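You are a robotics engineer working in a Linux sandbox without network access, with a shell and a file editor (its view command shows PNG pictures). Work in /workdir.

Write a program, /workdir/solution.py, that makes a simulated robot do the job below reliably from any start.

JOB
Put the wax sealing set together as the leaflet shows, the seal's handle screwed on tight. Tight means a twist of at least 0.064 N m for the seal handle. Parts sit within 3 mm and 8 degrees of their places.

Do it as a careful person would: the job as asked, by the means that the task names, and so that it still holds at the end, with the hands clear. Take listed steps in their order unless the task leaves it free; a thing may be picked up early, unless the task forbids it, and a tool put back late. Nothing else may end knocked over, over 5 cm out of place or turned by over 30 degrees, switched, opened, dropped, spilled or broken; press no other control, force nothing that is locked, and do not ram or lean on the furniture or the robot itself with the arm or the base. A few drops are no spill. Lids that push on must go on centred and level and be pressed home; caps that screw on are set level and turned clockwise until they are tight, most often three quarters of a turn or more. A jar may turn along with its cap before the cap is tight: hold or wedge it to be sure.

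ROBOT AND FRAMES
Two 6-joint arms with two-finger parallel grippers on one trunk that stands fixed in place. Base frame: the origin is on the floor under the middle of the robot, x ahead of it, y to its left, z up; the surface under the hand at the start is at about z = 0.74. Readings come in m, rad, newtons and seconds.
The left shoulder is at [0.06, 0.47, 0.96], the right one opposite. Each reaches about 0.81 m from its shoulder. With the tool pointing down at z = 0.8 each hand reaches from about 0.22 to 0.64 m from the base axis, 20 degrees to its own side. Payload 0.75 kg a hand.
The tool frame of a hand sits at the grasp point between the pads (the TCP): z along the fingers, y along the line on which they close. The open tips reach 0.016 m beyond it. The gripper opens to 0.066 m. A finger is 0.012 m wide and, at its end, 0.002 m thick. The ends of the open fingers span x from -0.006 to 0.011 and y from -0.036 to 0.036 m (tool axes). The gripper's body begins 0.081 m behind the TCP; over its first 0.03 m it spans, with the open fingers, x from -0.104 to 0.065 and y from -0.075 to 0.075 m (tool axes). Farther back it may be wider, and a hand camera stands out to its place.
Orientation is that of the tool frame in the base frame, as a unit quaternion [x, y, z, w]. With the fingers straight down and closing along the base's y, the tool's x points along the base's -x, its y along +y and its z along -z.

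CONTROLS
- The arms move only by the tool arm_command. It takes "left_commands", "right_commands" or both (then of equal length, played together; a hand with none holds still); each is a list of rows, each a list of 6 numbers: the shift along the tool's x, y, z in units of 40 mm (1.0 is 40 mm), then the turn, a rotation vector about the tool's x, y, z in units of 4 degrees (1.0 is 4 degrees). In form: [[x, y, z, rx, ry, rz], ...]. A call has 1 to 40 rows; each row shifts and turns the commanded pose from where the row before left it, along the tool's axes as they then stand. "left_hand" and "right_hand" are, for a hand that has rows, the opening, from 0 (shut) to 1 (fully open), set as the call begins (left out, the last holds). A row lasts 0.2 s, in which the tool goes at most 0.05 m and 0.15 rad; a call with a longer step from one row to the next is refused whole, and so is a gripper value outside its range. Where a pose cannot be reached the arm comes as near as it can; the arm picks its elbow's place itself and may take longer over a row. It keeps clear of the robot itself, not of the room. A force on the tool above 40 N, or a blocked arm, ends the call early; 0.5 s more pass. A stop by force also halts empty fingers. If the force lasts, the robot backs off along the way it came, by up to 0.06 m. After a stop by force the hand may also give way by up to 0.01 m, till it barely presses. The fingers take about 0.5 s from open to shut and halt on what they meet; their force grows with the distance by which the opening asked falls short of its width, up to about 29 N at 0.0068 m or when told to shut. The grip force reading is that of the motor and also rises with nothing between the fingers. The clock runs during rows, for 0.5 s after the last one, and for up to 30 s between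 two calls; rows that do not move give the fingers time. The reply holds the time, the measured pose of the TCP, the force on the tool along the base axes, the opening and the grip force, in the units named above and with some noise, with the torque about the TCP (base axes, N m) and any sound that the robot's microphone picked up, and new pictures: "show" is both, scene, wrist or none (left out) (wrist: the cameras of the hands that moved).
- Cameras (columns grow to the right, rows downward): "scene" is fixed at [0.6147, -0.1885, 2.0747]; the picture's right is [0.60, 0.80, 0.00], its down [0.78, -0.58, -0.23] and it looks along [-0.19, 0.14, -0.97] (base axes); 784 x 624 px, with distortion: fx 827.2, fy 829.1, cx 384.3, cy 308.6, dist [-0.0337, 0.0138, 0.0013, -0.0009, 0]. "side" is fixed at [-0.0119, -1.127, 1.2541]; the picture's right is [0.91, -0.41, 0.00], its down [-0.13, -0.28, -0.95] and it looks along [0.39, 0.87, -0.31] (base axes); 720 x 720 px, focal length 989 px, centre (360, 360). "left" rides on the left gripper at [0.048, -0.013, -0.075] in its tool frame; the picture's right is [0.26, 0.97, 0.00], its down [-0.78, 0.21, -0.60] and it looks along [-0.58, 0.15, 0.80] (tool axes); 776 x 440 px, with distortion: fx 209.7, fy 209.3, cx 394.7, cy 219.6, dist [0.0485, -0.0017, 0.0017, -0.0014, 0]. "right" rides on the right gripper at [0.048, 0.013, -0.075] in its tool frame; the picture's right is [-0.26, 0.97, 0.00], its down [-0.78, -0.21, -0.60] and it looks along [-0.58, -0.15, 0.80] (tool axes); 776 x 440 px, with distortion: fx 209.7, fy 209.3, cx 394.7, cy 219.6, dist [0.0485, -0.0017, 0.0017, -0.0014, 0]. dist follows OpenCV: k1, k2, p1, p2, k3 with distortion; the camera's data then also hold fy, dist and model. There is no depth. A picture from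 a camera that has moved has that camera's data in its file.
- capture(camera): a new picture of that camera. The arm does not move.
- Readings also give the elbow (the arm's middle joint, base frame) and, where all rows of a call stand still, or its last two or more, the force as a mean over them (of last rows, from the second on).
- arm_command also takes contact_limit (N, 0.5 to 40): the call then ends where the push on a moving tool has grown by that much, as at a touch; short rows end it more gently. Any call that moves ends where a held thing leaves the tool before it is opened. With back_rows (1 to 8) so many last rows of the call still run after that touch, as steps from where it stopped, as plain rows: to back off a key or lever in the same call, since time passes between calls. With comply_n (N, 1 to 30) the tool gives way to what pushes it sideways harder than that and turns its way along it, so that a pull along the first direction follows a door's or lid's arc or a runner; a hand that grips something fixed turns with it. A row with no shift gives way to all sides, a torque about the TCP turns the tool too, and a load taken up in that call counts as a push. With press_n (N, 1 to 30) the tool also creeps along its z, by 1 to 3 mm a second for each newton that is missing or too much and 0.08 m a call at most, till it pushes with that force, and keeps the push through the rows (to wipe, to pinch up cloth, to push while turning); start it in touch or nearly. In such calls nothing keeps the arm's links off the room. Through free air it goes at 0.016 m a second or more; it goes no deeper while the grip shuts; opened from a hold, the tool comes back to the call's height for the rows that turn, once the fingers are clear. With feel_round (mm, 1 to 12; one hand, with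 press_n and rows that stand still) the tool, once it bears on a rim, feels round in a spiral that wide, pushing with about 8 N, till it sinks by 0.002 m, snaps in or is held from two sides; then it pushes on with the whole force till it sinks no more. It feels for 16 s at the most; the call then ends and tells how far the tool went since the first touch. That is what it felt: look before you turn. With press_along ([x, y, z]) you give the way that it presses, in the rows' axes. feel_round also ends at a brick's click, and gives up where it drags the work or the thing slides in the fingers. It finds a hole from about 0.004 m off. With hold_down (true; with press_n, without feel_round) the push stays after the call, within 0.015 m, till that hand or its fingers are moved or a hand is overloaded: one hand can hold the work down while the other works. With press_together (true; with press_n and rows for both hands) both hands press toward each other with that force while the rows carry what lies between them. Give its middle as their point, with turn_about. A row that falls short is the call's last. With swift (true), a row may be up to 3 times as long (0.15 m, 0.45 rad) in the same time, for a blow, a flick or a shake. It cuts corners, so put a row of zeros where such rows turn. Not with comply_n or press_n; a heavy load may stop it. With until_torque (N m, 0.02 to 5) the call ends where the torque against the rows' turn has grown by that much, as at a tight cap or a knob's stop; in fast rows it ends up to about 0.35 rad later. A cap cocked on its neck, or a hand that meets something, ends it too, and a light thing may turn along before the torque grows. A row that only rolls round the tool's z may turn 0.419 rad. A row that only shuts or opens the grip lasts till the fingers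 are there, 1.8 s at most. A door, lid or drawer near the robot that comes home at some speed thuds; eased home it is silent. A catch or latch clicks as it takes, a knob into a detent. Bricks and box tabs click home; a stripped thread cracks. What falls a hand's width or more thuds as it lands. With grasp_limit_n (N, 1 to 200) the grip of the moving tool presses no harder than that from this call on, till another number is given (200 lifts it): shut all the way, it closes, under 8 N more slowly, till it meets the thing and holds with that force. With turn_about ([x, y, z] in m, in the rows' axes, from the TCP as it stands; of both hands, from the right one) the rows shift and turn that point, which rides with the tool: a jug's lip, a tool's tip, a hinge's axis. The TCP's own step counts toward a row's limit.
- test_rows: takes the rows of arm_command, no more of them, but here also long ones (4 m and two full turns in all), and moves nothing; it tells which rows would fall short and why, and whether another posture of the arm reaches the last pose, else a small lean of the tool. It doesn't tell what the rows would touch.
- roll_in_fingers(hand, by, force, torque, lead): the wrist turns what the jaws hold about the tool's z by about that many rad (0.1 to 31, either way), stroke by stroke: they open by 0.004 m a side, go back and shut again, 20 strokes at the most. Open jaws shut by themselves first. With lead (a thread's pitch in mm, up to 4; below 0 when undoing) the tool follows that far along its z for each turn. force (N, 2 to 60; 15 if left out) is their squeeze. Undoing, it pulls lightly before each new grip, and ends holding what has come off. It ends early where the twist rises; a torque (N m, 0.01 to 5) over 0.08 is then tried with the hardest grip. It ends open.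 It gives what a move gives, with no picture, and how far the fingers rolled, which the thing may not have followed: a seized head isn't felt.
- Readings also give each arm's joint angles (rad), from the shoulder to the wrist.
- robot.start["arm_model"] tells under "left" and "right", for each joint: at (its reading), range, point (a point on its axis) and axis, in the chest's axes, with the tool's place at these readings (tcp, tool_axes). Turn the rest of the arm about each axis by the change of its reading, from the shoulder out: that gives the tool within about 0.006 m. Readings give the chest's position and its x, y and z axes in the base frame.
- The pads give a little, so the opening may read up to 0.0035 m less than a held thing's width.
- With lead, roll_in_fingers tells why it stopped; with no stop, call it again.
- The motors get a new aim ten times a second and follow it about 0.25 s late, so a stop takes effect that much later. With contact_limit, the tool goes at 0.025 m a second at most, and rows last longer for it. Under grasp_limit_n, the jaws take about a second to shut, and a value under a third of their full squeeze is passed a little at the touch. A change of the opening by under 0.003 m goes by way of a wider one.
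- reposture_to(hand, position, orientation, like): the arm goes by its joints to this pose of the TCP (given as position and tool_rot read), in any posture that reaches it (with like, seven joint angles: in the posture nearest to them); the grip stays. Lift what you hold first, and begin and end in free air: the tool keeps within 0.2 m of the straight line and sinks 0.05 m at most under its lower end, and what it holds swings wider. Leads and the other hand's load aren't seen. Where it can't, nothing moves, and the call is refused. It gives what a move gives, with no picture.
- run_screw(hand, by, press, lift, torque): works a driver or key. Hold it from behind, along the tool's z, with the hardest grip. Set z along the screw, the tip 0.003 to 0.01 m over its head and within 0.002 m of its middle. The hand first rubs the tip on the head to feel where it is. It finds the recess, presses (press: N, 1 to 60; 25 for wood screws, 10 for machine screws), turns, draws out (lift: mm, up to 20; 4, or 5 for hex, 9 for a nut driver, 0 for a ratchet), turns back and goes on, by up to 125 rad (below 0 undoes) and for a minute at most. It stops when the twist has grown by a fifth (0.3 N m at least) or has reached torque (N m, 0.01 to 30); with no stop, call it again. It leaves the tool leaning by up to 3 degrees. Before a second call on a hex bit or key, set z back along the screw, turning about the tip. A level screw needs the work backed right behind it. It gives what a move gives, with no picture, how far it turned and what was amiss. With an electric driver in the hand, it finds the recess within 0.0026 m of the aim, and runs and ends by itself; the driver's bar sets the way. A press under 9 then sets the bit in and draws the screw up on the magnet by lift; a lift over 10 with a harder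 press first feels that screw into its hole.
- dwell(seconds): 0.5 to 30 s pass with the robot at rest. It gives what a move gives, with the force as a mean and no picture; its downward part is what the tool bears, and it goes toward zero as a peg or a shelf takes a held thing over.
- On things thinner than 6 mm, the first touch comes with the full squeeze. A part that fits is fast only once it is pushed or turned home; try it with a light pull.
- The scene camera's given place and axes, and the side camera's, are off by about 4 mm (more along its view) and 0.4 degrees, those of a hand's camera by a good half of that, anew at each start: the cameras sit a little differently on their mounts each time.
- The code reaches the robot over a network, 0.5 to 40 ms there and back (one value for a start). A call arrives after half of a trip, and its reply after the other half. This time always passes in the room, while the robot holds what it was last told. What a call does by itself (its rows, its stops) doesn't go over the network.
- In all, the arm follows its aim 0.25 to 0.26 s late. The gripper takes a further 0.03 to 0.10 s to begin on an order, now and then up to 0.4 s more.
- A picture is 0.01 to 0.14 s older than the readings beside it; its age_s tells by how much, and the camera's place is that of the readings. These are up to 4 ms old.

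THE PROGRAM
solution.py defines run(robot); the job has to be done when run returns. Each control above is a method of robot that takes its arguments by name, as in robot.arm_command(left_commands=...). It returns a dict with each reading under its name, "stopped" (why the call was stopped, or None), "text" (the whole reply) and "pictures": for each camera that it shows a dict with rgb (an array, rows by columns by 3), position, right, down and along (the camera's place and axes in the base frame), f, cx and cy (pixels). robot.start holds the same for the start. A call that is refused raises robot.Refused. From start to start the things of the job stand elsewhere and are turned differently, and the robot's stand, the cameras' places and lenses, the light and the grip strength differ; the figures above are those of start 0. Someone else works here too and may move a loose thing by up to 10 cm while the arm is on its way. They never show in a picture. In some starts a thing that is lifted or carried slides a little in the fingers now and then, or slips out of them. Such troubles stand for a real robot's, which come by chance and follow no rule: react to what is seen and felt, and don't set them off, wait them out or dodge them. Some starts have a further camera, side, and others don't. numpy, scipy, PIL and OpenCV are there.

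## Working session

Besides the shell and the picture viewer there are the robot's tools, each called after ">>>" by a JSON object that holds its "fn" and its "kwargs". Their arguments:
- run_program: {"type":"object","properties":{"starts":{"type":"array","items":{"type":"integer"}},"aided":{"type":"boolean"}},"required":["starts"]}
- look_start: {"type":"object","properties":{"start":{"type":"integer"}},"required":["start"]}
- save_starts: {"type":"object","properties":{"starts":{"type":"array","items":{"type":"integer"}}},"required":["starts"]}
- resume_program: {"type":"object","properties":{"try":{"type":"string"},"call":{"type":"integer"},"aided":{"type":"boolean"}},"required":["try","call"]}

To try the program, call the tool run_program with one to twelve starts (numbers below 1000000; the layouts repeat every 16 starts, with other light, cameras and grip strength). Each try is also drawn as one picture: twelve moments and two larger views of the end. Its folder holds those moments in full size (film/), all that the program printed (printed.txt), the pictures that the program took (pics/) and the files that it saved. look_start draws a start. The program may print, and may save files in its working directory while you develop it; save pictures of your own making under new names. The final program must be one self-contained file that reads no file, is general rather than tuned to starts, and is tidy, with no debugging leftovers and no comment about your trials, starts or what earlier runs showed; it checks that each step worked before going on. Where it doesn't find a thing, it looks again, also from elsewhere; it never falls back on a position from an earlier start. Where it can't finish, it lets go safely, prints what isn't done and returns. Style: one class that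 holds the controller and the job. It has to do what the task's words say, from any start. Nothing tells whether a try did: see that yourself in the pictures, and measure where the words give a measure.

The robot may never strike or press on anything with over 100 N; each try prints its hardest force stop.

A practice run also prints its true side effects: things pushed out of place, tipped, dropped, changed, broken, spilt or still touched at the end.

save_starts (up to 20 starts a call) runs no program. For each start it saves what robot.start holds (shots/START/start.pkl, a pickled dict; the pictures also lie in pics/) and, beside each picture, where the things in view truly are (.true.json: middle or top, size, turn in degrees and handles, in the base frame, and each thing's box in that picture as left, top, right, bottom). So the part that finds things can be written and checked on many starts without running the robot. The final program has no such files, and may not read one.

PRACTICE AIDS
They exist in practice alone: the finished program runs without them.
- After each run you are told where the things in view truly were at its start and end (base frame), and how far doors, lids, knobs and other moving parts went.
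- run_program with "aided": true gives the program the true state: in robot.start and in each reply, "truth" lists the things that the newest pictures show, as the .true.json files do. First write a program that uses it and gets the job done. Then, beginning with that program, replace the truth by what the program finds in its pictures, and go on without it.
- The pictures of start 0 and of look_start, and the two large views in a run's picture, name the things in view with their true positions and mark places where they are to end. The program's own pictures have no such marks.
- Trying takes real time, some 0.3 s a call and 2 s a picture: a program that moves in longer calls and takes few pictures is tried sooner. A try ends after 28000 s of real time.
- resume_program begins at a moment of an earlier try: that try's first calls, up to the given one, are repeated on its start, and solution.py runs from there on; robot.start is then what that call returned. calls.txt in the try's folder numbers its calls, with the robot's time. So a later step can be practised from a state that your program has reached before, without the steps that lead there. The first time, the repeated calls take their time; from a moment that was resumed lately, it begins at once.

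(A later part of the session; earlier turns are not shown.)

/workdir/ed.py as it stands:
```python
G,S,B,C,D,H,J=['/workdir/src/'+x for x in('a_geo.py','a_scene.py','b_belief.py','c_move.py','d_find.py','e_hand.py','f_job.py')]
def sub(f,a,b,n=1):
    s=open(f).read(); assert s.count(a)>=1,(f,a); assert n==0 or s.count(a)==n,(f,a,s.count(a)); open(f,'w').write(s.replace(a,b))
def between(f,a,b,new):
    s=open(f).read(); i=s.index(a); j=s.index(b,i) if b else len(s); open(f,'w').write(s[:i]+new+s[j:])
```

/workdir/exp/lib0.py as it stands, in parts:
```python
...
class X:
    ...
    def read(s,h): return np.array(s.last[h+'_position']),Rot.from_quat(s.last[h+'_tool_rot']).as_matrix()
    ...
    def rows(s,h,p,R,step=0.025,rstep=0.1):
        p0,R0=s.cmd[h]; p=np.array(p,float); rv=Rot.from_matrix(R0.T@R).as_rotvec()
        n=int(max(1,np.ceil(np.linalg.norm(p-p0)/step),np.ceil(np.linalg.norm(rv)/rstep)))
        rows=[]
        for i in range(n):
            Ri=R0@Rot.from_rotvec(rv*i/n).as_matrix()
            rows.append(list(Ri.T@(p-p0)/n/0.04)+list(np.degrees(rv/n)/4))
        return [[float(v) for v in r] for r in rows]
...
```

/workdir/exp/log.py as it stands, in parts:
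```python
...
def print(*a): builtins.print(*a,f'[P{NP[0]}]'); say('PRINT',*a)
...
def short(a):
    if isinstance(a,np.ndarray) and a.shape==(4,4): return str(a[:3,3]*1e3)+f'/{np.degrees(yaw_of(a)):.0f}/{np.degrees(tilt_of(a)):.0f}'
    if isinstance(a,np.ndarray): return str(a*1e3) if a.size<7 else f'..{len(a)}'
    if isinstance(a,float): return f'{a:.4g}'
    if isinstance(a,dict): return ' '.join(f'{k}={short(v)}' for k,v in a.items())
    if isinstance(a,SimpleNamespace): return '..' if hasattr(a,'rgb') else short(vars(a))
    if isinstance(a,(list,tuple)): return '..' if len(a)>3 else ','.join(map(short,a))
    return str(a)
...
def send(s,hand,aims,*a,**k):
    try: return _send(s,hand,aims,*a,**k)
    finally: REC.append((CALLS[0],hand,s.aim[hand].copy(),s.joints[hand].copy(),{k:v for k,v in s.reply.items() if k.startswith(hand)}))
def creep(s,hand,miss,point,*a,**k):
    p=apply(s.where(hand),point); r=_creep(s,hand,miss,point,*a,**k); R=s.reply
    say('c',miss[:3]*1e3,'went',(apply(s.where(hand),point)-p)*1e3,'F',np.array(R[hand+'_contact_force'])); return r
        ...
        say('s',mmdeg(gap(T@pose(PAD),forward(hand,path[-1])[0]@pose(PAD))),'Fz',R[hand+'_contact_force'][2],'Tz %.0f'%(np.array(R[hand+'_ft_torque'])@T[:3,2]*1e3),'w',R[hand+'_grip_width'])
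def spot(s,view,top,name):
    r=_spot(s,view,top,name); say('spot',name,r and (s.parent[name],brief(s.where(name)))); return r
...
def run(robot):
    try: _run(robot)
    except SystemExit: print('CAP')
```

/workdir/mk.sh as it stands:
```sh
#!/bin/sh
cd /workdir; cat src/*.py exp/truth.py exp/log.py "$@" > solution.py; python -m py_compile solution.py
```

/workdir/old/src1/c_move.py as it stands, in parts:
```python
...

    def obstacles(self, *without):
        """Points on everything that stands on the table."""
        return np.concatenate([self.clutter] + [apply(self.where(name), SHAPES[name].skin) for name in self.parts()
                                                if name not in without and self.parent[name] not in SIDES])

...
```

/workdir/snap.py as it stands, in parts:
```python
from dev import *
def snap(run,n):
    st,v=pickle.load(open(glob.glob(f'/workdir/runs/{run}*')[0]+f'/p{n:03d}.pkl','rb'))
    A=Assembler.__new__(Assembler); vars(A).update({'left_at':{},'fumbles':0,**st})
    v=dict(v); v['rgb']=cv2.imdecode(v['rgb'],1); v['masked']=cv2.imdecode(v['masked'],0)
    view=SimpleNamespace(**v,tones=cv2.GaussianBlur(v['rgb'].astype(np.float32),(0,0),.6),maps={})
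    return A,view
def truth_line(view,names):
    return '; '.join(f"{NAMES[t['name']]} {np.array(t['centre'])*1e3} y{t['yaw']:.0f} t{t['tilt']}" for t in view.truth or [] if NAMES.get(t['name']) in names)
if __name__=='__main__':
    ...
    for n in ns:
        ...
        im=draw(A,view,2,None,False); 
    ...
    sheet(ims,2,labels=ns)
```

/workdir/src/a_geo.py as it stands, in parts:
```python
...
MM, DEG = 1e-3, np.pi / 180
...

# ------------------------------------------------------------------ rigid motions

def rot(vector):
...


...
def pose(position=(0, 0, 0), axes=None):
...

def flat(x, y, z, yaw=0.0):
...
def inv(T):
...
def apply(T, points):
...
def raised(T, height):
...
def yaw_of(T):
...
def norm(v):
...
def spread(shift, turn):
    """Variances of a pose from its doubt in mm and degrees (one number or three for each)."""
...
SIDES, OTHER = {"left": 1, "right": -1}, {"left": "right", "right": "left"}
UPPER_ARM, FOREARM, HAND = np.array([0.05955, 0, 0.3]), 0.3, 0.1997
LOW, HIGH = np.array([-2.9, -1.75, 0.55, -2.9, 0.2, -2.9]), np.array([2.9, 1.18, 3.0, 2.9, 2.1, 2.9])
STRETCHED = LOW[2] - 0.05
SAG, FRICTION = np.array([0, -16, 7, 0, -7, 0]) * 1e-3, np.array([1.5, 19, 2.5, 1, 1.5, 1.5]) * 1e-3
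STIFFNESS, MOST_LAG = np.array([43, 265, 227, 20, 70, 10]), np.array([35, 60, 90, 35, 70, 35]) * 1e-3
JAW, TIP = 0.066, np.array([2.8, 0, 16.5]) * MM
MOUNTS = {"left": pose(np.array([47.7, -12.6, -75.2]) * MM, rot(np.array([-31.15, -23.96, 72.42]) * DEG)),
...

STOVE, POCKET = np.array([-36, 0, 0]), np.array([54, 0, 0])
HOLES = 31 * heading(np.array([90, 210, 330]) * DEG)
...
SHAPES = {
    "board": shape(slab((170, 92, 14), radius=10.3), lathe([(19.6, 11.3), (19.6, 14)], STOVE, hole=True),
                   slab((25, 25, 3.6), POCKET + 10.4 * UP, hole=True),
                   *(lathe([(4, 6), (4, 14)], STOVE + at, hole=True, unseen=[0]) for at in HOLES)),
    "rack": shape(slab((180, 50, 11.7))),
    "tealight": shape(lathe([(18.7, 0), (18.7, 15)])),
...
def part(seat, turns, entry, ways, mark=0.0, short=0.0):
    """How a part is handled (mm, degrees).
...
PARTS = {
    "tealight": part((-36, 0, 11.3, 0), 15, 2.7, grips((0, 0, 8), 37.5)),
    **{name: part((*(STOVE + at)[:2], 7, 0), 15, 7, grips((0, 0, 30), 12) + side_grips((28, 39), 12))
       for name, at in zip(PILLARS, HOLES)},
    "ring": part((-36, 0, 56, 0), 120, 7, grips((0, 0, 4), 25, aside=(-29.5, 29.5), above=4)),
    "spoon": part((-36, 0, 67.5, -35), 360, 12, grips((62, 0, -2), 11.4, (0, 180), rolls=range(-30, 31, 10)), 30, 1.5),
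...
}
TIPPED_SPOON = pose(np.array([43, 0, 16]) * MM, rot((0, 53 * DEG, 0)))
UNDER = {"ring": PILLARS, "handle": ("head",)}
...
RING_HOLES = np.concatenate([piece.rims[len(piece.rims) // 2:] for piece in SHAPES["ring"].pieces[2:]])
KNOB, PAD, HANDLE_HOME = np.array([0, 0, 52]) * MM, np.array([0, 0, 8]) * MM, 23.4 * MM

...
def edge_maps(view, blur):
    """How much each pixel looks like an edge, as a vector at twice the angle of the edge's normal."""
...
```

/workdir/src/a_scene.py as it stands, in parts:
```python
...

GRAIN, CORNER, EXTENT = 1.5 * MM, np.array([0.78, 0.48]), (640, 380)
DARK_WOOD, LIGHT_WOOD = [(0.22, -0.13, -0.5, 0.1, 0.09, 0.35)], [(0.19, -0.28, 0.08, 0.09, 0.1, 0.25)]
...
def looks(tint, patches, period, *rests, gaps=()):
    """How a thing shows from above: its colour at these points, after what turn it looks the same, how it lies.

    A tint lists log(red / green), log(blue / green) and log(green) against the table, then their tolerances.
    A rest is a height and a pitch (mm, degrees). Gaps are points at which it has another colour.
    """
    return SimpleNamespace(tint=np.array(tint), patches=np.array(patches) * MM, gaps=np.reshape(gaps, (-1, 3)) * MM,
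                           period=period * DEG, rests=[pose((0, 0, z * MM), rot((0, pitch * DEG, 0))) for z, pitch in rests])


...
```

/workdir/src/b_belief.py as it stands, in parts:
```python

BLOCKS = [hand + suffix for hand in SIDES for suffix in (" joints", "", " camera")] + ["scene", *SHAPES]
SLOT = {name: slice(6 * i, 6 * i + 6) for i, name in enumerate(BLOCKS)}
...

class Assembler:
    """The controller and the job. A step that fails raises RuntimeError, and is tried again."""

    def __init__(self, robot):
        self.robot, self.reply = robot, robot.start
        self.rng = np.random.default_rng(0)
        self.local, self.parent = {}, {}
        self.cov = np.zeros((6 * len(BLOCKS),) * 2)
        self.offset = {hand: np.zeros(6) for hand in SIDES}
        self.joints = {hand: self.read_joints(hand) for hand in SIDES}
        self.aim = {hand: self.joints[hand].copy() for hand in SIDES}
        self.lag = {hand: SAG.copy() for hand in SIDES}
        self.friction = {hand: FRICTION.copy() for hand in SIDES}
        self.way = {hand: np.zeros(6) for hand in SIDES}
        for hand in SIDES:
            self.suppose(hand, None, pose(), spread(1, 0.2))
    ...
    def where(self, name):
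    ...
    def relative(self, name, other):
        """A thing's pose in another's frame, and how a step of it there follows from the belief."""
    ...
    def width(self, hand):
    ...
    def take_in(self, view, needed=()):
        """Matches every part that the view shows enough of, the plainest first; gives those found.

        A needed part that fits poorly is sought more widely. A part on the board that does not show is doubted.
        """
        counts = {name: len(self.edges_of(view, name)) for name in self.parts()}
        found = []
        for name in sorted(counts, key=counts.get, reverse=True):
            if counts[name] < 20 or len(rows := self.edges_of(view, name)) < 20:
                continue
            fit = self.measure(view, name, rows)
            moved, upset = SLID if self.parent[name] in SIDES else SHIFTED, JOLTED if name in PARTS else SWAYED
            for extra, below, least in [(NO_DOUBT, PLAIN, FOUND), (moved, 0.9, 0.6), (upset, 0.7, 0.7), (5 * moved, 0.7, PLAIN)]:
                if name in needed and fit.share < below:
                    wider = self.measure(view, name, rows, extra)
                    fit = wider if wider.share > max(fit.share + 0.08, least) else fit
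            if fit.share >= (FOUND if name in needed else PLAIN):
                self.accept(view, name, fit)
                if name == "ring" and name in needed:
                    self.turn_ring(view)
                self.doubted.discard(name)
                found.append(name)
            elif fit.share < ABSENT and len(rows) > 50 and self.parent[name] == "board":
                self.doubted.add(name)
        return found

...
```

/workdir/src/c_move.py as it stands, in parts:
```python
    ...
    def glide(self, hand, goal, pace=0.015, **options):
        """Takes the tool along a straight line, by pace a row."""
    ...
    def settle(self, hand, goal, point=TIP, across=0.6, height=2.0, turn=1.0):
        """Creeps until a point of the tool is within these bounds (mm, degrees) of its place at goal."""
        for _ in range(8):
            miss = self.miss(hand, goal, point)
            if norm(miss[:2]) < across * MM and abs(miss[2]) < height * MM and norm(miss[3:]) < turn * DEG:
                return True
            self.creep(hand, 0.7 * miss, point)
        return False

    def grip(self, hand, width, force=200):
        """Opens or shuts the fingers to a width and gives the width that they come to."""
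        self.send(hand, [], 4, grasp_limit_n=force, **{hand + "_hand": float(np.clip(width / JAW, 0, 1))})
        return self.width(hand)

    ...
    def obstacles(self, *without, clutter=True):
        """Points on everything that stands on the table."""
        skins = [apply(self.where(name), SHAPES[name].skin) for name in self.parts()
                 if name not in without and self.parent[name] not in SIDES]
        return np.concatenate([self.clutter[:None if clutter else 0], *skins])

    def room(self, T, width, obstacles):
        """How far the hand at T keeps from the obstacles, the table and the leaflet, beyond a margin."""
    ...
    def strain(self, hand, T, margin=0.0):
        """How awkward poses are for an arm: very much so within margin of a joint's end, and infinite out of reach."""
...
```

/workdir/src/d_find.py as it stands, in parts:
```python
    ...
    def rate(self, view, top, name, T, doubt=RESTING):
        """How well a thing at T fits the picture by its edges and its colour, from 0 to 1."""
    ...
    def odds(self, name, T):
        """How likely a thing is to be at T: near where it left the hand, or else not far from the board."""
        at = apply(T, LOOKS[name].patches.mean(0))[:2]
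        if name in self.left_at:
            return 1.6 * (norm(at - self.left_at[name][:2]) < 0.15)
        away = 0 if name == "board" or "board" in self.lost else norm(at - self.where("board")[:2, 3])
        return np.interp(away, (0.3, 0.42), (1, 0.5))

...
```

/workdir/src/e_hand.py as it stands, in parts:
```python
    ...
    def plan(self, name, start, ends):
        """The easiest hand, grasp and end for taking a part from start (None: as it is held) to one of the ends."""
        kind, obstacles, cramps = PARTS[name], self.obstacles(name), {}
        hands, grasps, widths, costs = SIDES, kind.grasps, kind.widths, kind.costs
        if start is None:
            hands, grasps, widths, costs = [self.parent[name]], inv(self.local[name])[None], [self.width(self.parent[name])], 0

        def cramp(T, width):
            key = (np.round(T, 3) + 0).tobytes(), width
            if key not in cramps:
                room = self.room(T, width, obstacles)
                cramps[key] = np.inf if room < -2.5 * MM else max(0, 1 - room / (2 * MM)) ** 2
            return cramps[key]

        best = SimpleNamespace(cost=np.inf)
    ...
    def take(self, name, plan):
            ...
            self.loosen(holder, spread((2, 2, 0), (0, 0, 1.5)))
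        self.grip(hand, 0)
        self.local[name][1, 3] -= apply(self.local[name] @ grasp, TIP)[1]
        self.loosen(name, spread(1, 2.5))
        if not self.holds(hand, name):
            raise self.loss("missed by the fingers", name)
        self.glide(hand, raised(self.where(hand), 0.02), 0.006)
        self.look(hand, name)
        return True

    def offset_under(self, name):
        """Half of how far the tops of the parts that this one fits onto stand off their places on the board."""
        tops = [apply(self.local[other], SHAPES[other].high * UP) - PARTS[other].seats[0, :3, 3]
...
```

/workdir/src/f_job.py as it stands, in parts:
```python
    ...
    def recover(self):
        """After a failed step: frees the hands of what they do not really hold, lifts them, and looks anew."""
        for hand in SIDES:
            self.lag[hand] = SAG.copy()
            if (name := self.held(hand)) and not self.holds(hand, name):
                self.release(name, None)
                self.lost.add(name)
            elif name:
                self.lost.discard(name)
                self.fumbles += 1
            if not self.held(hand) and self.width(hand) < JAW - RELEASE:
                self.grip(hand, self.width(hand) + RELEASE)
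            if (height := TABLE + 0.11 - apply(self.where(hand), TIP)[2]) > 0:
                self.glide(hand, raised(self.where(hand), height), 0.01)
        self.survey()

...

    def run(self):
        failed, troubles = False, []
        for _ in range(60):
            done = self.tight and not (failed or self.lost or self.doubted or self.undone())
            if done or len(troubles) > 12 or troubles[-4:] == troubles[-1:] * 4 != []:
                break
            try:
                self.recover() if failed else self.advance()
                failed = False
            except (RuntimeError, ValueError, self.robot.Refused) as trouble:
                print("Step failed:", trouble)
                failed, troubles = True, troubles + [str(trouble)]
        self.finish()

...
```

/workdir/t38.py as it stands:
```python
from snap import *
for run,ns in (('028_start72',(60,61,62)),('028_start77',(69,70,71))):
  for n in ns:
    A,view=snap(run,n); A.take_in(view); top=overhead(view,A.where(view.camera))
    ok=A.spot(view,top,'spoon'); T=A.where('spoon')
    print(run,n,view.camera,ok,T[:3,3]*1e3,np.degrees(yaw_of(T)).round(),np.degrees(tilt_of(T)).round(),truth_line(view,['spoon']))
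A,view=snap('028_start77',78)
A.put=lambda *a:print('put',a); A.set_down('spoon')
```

```bash
cd /workdir; export OMP_NUM_THREADS=1 OPENBLAS_NUM_THREADS=1; cat src/*.py > /tmp/final.py; python - <<'E'
import ast,re,collections
s=open('/tmp/final.py').read(); t=ast.parse(s)
loads=collections.Counter(n.id for n in ast.walk(t) if isinstance(n,ast.Name) and isinstance(n.ctx,ast.Load))
attrs=collections.Counter(n.attr for n in ast.walk(t) if isinstance(n,ast.Attribute) and isinstance(n.ctx,ast.Load))
for n in ast.walk(t):
    if isinstance(n,ast.FunctionDef):
        if not loads[n.name] and not attrs[n.name]: print('unused def',n.name)
        used={x.id for x in ast.walk(n) if isinstance(x,ast.Name) and isinstance(x.ctx,ast.Load)}
        for a in n.args.args:
            if a.arg not in used and a.arg!='self': print('unused arg',n.name,a.arg)
        for x in ast.walk(n):
            if isinstance(x,ast.Name) and isinstance(x.ctx,ast.Store) and x.id not in used and x.id!='_': print('unused local',n.name,x.id)
for n in t.body:
    if isinstance(n,ast.Assign):
        for x in ast.walk(n.targets[0]):
            if isinstance(x,ast.Name) and not loads[x.id]: print('unused global',x.id)
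for n in ast.walk(t):
    if isinstance(n,ast.Attribute) and isinstance(n.ctx,ast.Store) and not attrs[n.attr]: print('unused attr',n.attr)
L=s.split('\n'); print(len(L),collections.Counter(len(l)//5*5 for l in L if len(l)>115))
for i,l in enumerate(L):
    if len(l)>125: print(i+1,len(l),l.strip()[:80])
E
grep -n "self.grip(" src/*.py; grep -n "settle(" src/*.py; grep -n "clutter=" src/*.py
```

```text
unused def __init__
1609 Counter({115: 28, 120: 12, 125: 5, 130: 1})
817 129 for extra, below, least in [(NO_DOUBT, PLAIN, FOUND), (moved, 0.9, 0.6), (upset,
1144 132 yield 1.2, None, self.where("board") @ PARTS[name].seats[0] @ flat(0, 0, 0, turn
1233 127 hands, grasps, widths, costs = [self.parent[name]], inv(self.local[name])[None],
src/e_hand.py:86:        self.grip(hand, 0)
src/e_hand.py:168:        self.grip(hand, self.width(hand) + RELEASE)
src/f_job.py:22:        self.grip(hand, 0)
src/f_job.py:39:        self.grip(hand, STROKE_OPENING)
src/f_job.py:145:                self.grip(hand, self.width(hand) + RELEASE)
src/c_move.py:85:    def settle(self, hand, goal, point=TIP, across=0.6, height=2.0, turn=1.0):
src/e_hand.py:80:        self.settle(hand, goal(), across=0.8, height=1.3)
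src/e_hand.py:152:            self.settle(hand, goal(entry + 0.003), mark(), across)
src/f_job.py:61:            self.settle(hand, goal(ahead[0]), PAD, across=1, height=3, turn=2)
src/c_move.py:104:    def obstacles(self, *without, clutter=True):
```

```bash
cd /workdir; export OMP_NUM_THREADS=1 OPENBLAS_NUM_THREADS=1; python - <<'E'
from ed import *
between(C,"    def grip(self","    # ---------",'''    def grip(self, hand, width):
        """Opens or shuts the fingers to a width."""
        self.send(hand, [], 4, **{hand + "_hand": float(np.clip(width / JAW, 0, 1))})

''')
sub(C,"def obstacles(self, *without, clutter=True):","def obstacles(self, *without):")
sub(C,"[self.clutter[:None if clutter else 0], *skins]","[self.clutter, *skins]")
sub(C,'''                return True
            self.creep(hand, 0.7 * miss, point)
        return False
''','''                break
            self.creep(hand, 0.7 * miss, point)
''')
between(B,"BLOCKS = ","class Assembler",'''# ------------------------------------------------------------------ the controller and the job

# The belief has six numbers for each of these.
BLOCKS = [hand + suffix for hand in SIDES for suffix in (" joints", "", " camera")] + ["scene", *SHAPES]
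SLOT = {name: slice(6 * i, 6 * i + 6) for i, name in enumerate(BLOCKS)}
# Doubts of a pose: of any fit, of a thing at rest, and after what may befall a part or a hand.
FIT_DOUBT, NO_DOUBT, RESTING = spread(0.1, 0.1), spread(0, 0), spread((2, 2, 0.1), (0.05, 0.05, 3))
SHIFTED, SLID = spread((4, 4, 0.3), (0.3, 0.3, 6)), spread((2.5, 0.3, 2.5), (1, 7, 1))
JOLTED, SWAYED = spread(3, 5), spread(3, 0.5)
# Shares of a thing's edges that a picture shows; a faint thing shows only so many of them at best.
ABSENT, FOUND, PLAIN, FAINT = 0.42, 0.55, 0.75, {"tealight": 0.8}
# Room kept on the way, the fingers' play before a grasp and after it, and their opening between strokes (m).
CLEARANCE, PLAY, RELEASE, STROKE_OPENING = 0.016, 0.019, 0.014, 0.04
# Costs in planning: of a joint near its end, and of a pillar stood up on the bare table.
AWKWARD, WOBBLY = 20.0, 2.0
# The twist that counts as firm, twice what the job asks, and the wrist's own share of the reading (N m).
FIRM_TWIST, ROLL_FRICTION = 0.14, 0.03


''')
sub(B,'''    """The controller and the job. A step that fails raises RuntimeError, and is tried again."""
''','''    """The controller and the job. A step that fails raises RuntimeError, and is tried again.

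    The belief is a tree: local holds each thing's pose in the frame of its parent (a hand, the board, the rack,
    or None for the base), offset the errors of the joints' readings, and cov the doubt about them all.
    aim is what the joints are told, and lag and friction how far they stay behind it.
    """
''')
sub(B,'''            for extra, below, least in [(NO_DOUBT, PLAIN, FOUND), (moved, 0.9, 0.6), (upset, 0.7, 0.7), (5 * moved, 0.7, PLAIN)]:
''','''            searches = [(NO_DOUBT, PLAIN, FOUND), (moved, 0.9, 0.6), (upset, 0.7, 0.7), (5 * moved, 0.7, PLAIN)]
            for extra, below, least in searches:
''')
between(D,"        if name in self.left_at:\n            seat =","    def spot(",'''        if name in self.left_at and norm((self.where("board") @ PARTS[name].seats[0])[:3, 3] - self.left_at[name]) < 0.04:
            seat, yaw = PARTS[name].seats[0], yaw_of(self.relative(name, "board")[0])
            for turn in range(0, 360, 4 if name == "spoon" else 360):
                yield 1.3, "board", flat(*seat[:3, 3], yaw + turn * DEG), spread(1, 2)
            for turn in range(-30, 31, 5) if name == "spoon" else ():
                yield 1.2, None, self.where("board") @ seat @ flat(0, 0, 0, turn * DEG) @ TIPPED_SPOON, spread(2, 4)

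''')
sub(H,'''            hands, grasps, widths, costs = [self.parent[name]], inv(self.local[name])[None], [self.width(self.parent[name])], 0
''','''            hands, grasps = [self.parent[name]], inv(self.local[name])[None]
            widths, costs = [self.width(hands[0])], 0
''')
sub(G,'''UPPER_ARM, FOREARM, HAND =''','''# The links (m) and the joints' ranges (rad), from the shoulder out.
UPPER_ARM, FOREARM, HAND =''')
sub(G,'''SAG, FRICTION =''','''# How the soft joints stay behind their aim (rad; the stiffness in N m / rad).
SAG, FRICTION =''')
sub(G,'''JAW, TIP =''','''# The hand in the tool's frame: fingertip, camera, sections of a finger, boxes round the body, edges in view.
JAW, TIP =''')
sub(G,'''STOVE, POCKET =''','''# Places on the board, and the holes round the stove's middle (mm).
STOVE, POCKET =''')
sub(G,'''TIPPED_SPOON =''','''# How the spoon leans, seen from its seat, if it tips off the ring; what a part fits onto; what hides a part.
TIPPED_SPOON =''')
sub(G,'''KNOB, PAD, HANDLE_HOME =''','''# Where the handle is gripped to turn it, the middle of the pads, and the handle's height when screwed home.
KNOB, PAD, HANDLE_HOME =''')
sub(S,'''GRAIN, CORNER, EXTENT =''','''# The picture from above: a pixel's size, its far left corner on the table, its columns and rows.
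GRAIN, CORNER, EXTENT =''')
sub(J,'''    def run(self):
''','''    def run(self):
        """Goes on step by step until the job is done, or until the troubles are too many or repeat."""
''')
E
cat src/*.py > /tmp/final.py; awk 'length>122{print FILENAME": "FNR": "length": "$0}' src/*.py; grep -n "grip\b\|'grip'" exp/log.py | head
```

```text
src/a_geo.py: 460: 124:     return offsets[best + 2] + np.clip(0.25 * (c - a) / np.maximum(2 * b - a - c, 1e-6), -0.25, 0.25), b * peak[index, best]
src/a_scene.py: 21: 125:                            period=period * DEG, rests=[pose((0, 0, z * MM), rot((0, pitch * DEG, 0))) for z, pitch in rests])
src/a_scene.py: 117: 123:     level = -cv2.remap(edge_maps(top, 1)[..., 0], pixels.reshape(-1, len(y), 2).astype(np.float32), None, cv2.INTER_LINEAR)
src/b_belief.py: 142: 123:         """Fits a thing's edge rows to the picture, within the belief's doubt and an extra one of its own or the hand's."""
src/c_move.py: 52: 124:             wider = np.clip(self.friction[hand][1] + short[1] * self.way[hand][1] / 2, 0.01, 0.028) - self.friction[hand][1]
src/d_find.py: 30: 125:         """How a part that shows from eye as if it lay on the table at T lies on the things there; None if there are none."""
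src/d_find.py: 90: 124:         rated = [(odds * self.rate(view, top, name, self.where(parent) @ T, RESTING if parent else doubt), parent, T, doubt)
src/e_hand.py: 45: 125:             if tried < 30 + 150 / len(turns) and others.query(skin)[0].min() > 0.012 and ground.query(skin)[0].max() < 0.025:
src/e_hand.py: 182: 124:         self.glide(hand, raised(self.where(hand), max(0.02, top + 0.015 - apply(self.where(hand), TIP)[2])), 0.008, still=1)
src/f_job.py: 11: 124:             free = (self.strain(hand, poses, 0.17) < AWKWARD) & [self.room(T, STROKE_OPENING, obstacles) > 0 for T in poses]
84:for n in 'take put sink grip settle screw plan_stopover plan_strokes survey fit stroke anchor recover align inspect set_down travel'.split(): traced(n)
```

```bash
cd /workdir; export OMP_NUM_THREADS=1 OPENBLAS_NUM_THREADS=1; python - <<'E'
from ed import *
sub(G,'''    return offsets[best + 2] + np.clip(0.25 * (c - a) / np.maximum(2 * b - a - c, 1e-6), -0.25, 0.25), b * peak[index, best]
''','''    between = np.clip(0.25 * (c - a) / np.maximum(2 * b - a - c, 1e-6), -0.25, 0.25)
    return offsets[best + 2] + between, b * peak[index, best]
''')
sub(S,'''    return SimpleNamespace(tint=np.array(tint), patches=np.array(patches) * MM, gaps=np.reshape(gaps, (-1, 3)) * MM,
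                           period=period * DEG, rests=[pose((0, 0, z * MM), rot((0, pitch * DEG, 0))) for z, pitch in rests])
''','''    poses = [pose((0, 0, z * MM), rot((0, pitch * DEG, 0))) for z, pitch in rests]
    return SimpleNamespace(tint=np.array(tint), patches=np.array(patches) * MM, gaps=np.reshape(gaps, (-1, 3)) * MM,
                           period=period * DEG, rests=poses)
''')
sub(S,'''    level = -cv2.remap(edge_maps(top, 1)[..., 0], pixels.reshape(-1, len(y), 2).astype(np.float32), None, cv2.INTER_LINEAR)
''','''    pixels = pixels.reshape(-1, len(y), 2).astype(np.float32)
    level = -cv2.remap(edge_maps(top, 1)[..., 0], pixels, None, cv2.INTER_LINEAR)
''')
sub(B,"within the belief's doubt and an extra one of its own or the hand's.","within the belief's doubt and an extra one (its or the hand's).")
sub(C,'''            wider = np.clip(self.friction[hand][1] + short[1] * self.way[hand][1] / 2, 0.01, 0.028) - self.friction[hand][1]
            self.friction[hand][1] += wider
            short[1] -= wider * self.way[hand][1]
''','''            friction, way = self.friction[hand], self.way[hand]
            wider = np.clip(friction[1] + short[1] * way[1] / 2, 0.01, 0.028) - friction[1]
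            friction[1] += wider
            short[1] -= wider * way[1]
''')
sub(D,"lies on the things there; None if there are none.","lies on the things there, if any.")
sub(D,'''        rated = [(odds * self.rate(view, top, name, self.where(parent) @ T, RESTING if parent else doubt), parent, T, doubt)
                 for odds''','''        rated = [(odds * self.rate(view, top, name, self.where(parent) @ T, RESTING if parent else doubt),
                  parent, T, doubt)
                 for odds''')
sub(H,'''            if tried < 30 + 150 / len(turns) and others.query(skin)[0].min() > 0.012 and ground.query(skin)[0].max() < 0.025:
''','''            if tried >= 30 + 150 / len(turns):
                break
            if others.query(skin)[0].min() > 0.012 and ground.query(skin)[0].max() < 0.025:
''')
sub(H,'''        self.lag[hand] = SAG.copy()
        self.glide(hand, raised(self.where(hand), max(0.02, top + 0.015 - apply(self.where(hand), TIP)[2])), 0.008, still=1)
''','''        height = max(0.02, top + 0.015 - apply(self.where(hand), TIP)[2])
        self.lag[hand] = SAG.copy()
        self.glide(hand, raised(self.where(hand), height), 0.008, still=1)
''')
sub(J,'''            free = (self.strain(hand, poses, 0.17) < AWKWARD) & [self.room(T, STROKE_OPENING, obstacles) > 0 for T in poses]
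''','''            clear = [self.room(T, STROKE_OPENING, obstacles) > 0 for T in poses]
            free = (self.strain(hand, poses, 0.17) < AWKWARD) & clear
''')
E
sed -i "s/'take put sink grip settle/'take put sink settle/" exp/log.py; ./mk.sh; cp -r src old/src_031; python t38.py | head -3
```

```text
028_start72 60 right camera True [472.65 -96.63 823.82] -147.0 55.0 spoon [ 454. -107.  789.] y-147 t54
028_start72 61 left camera True [473.06 -94.99 823.42] -147.0 59.0 spoon [ 454. -107.  789.] y-147 t54
028_start72 62 scene True [472.11 -96.94 824.98] -147.0 55.0 spoon [ 454. -107.  789.] y-147 t54
```

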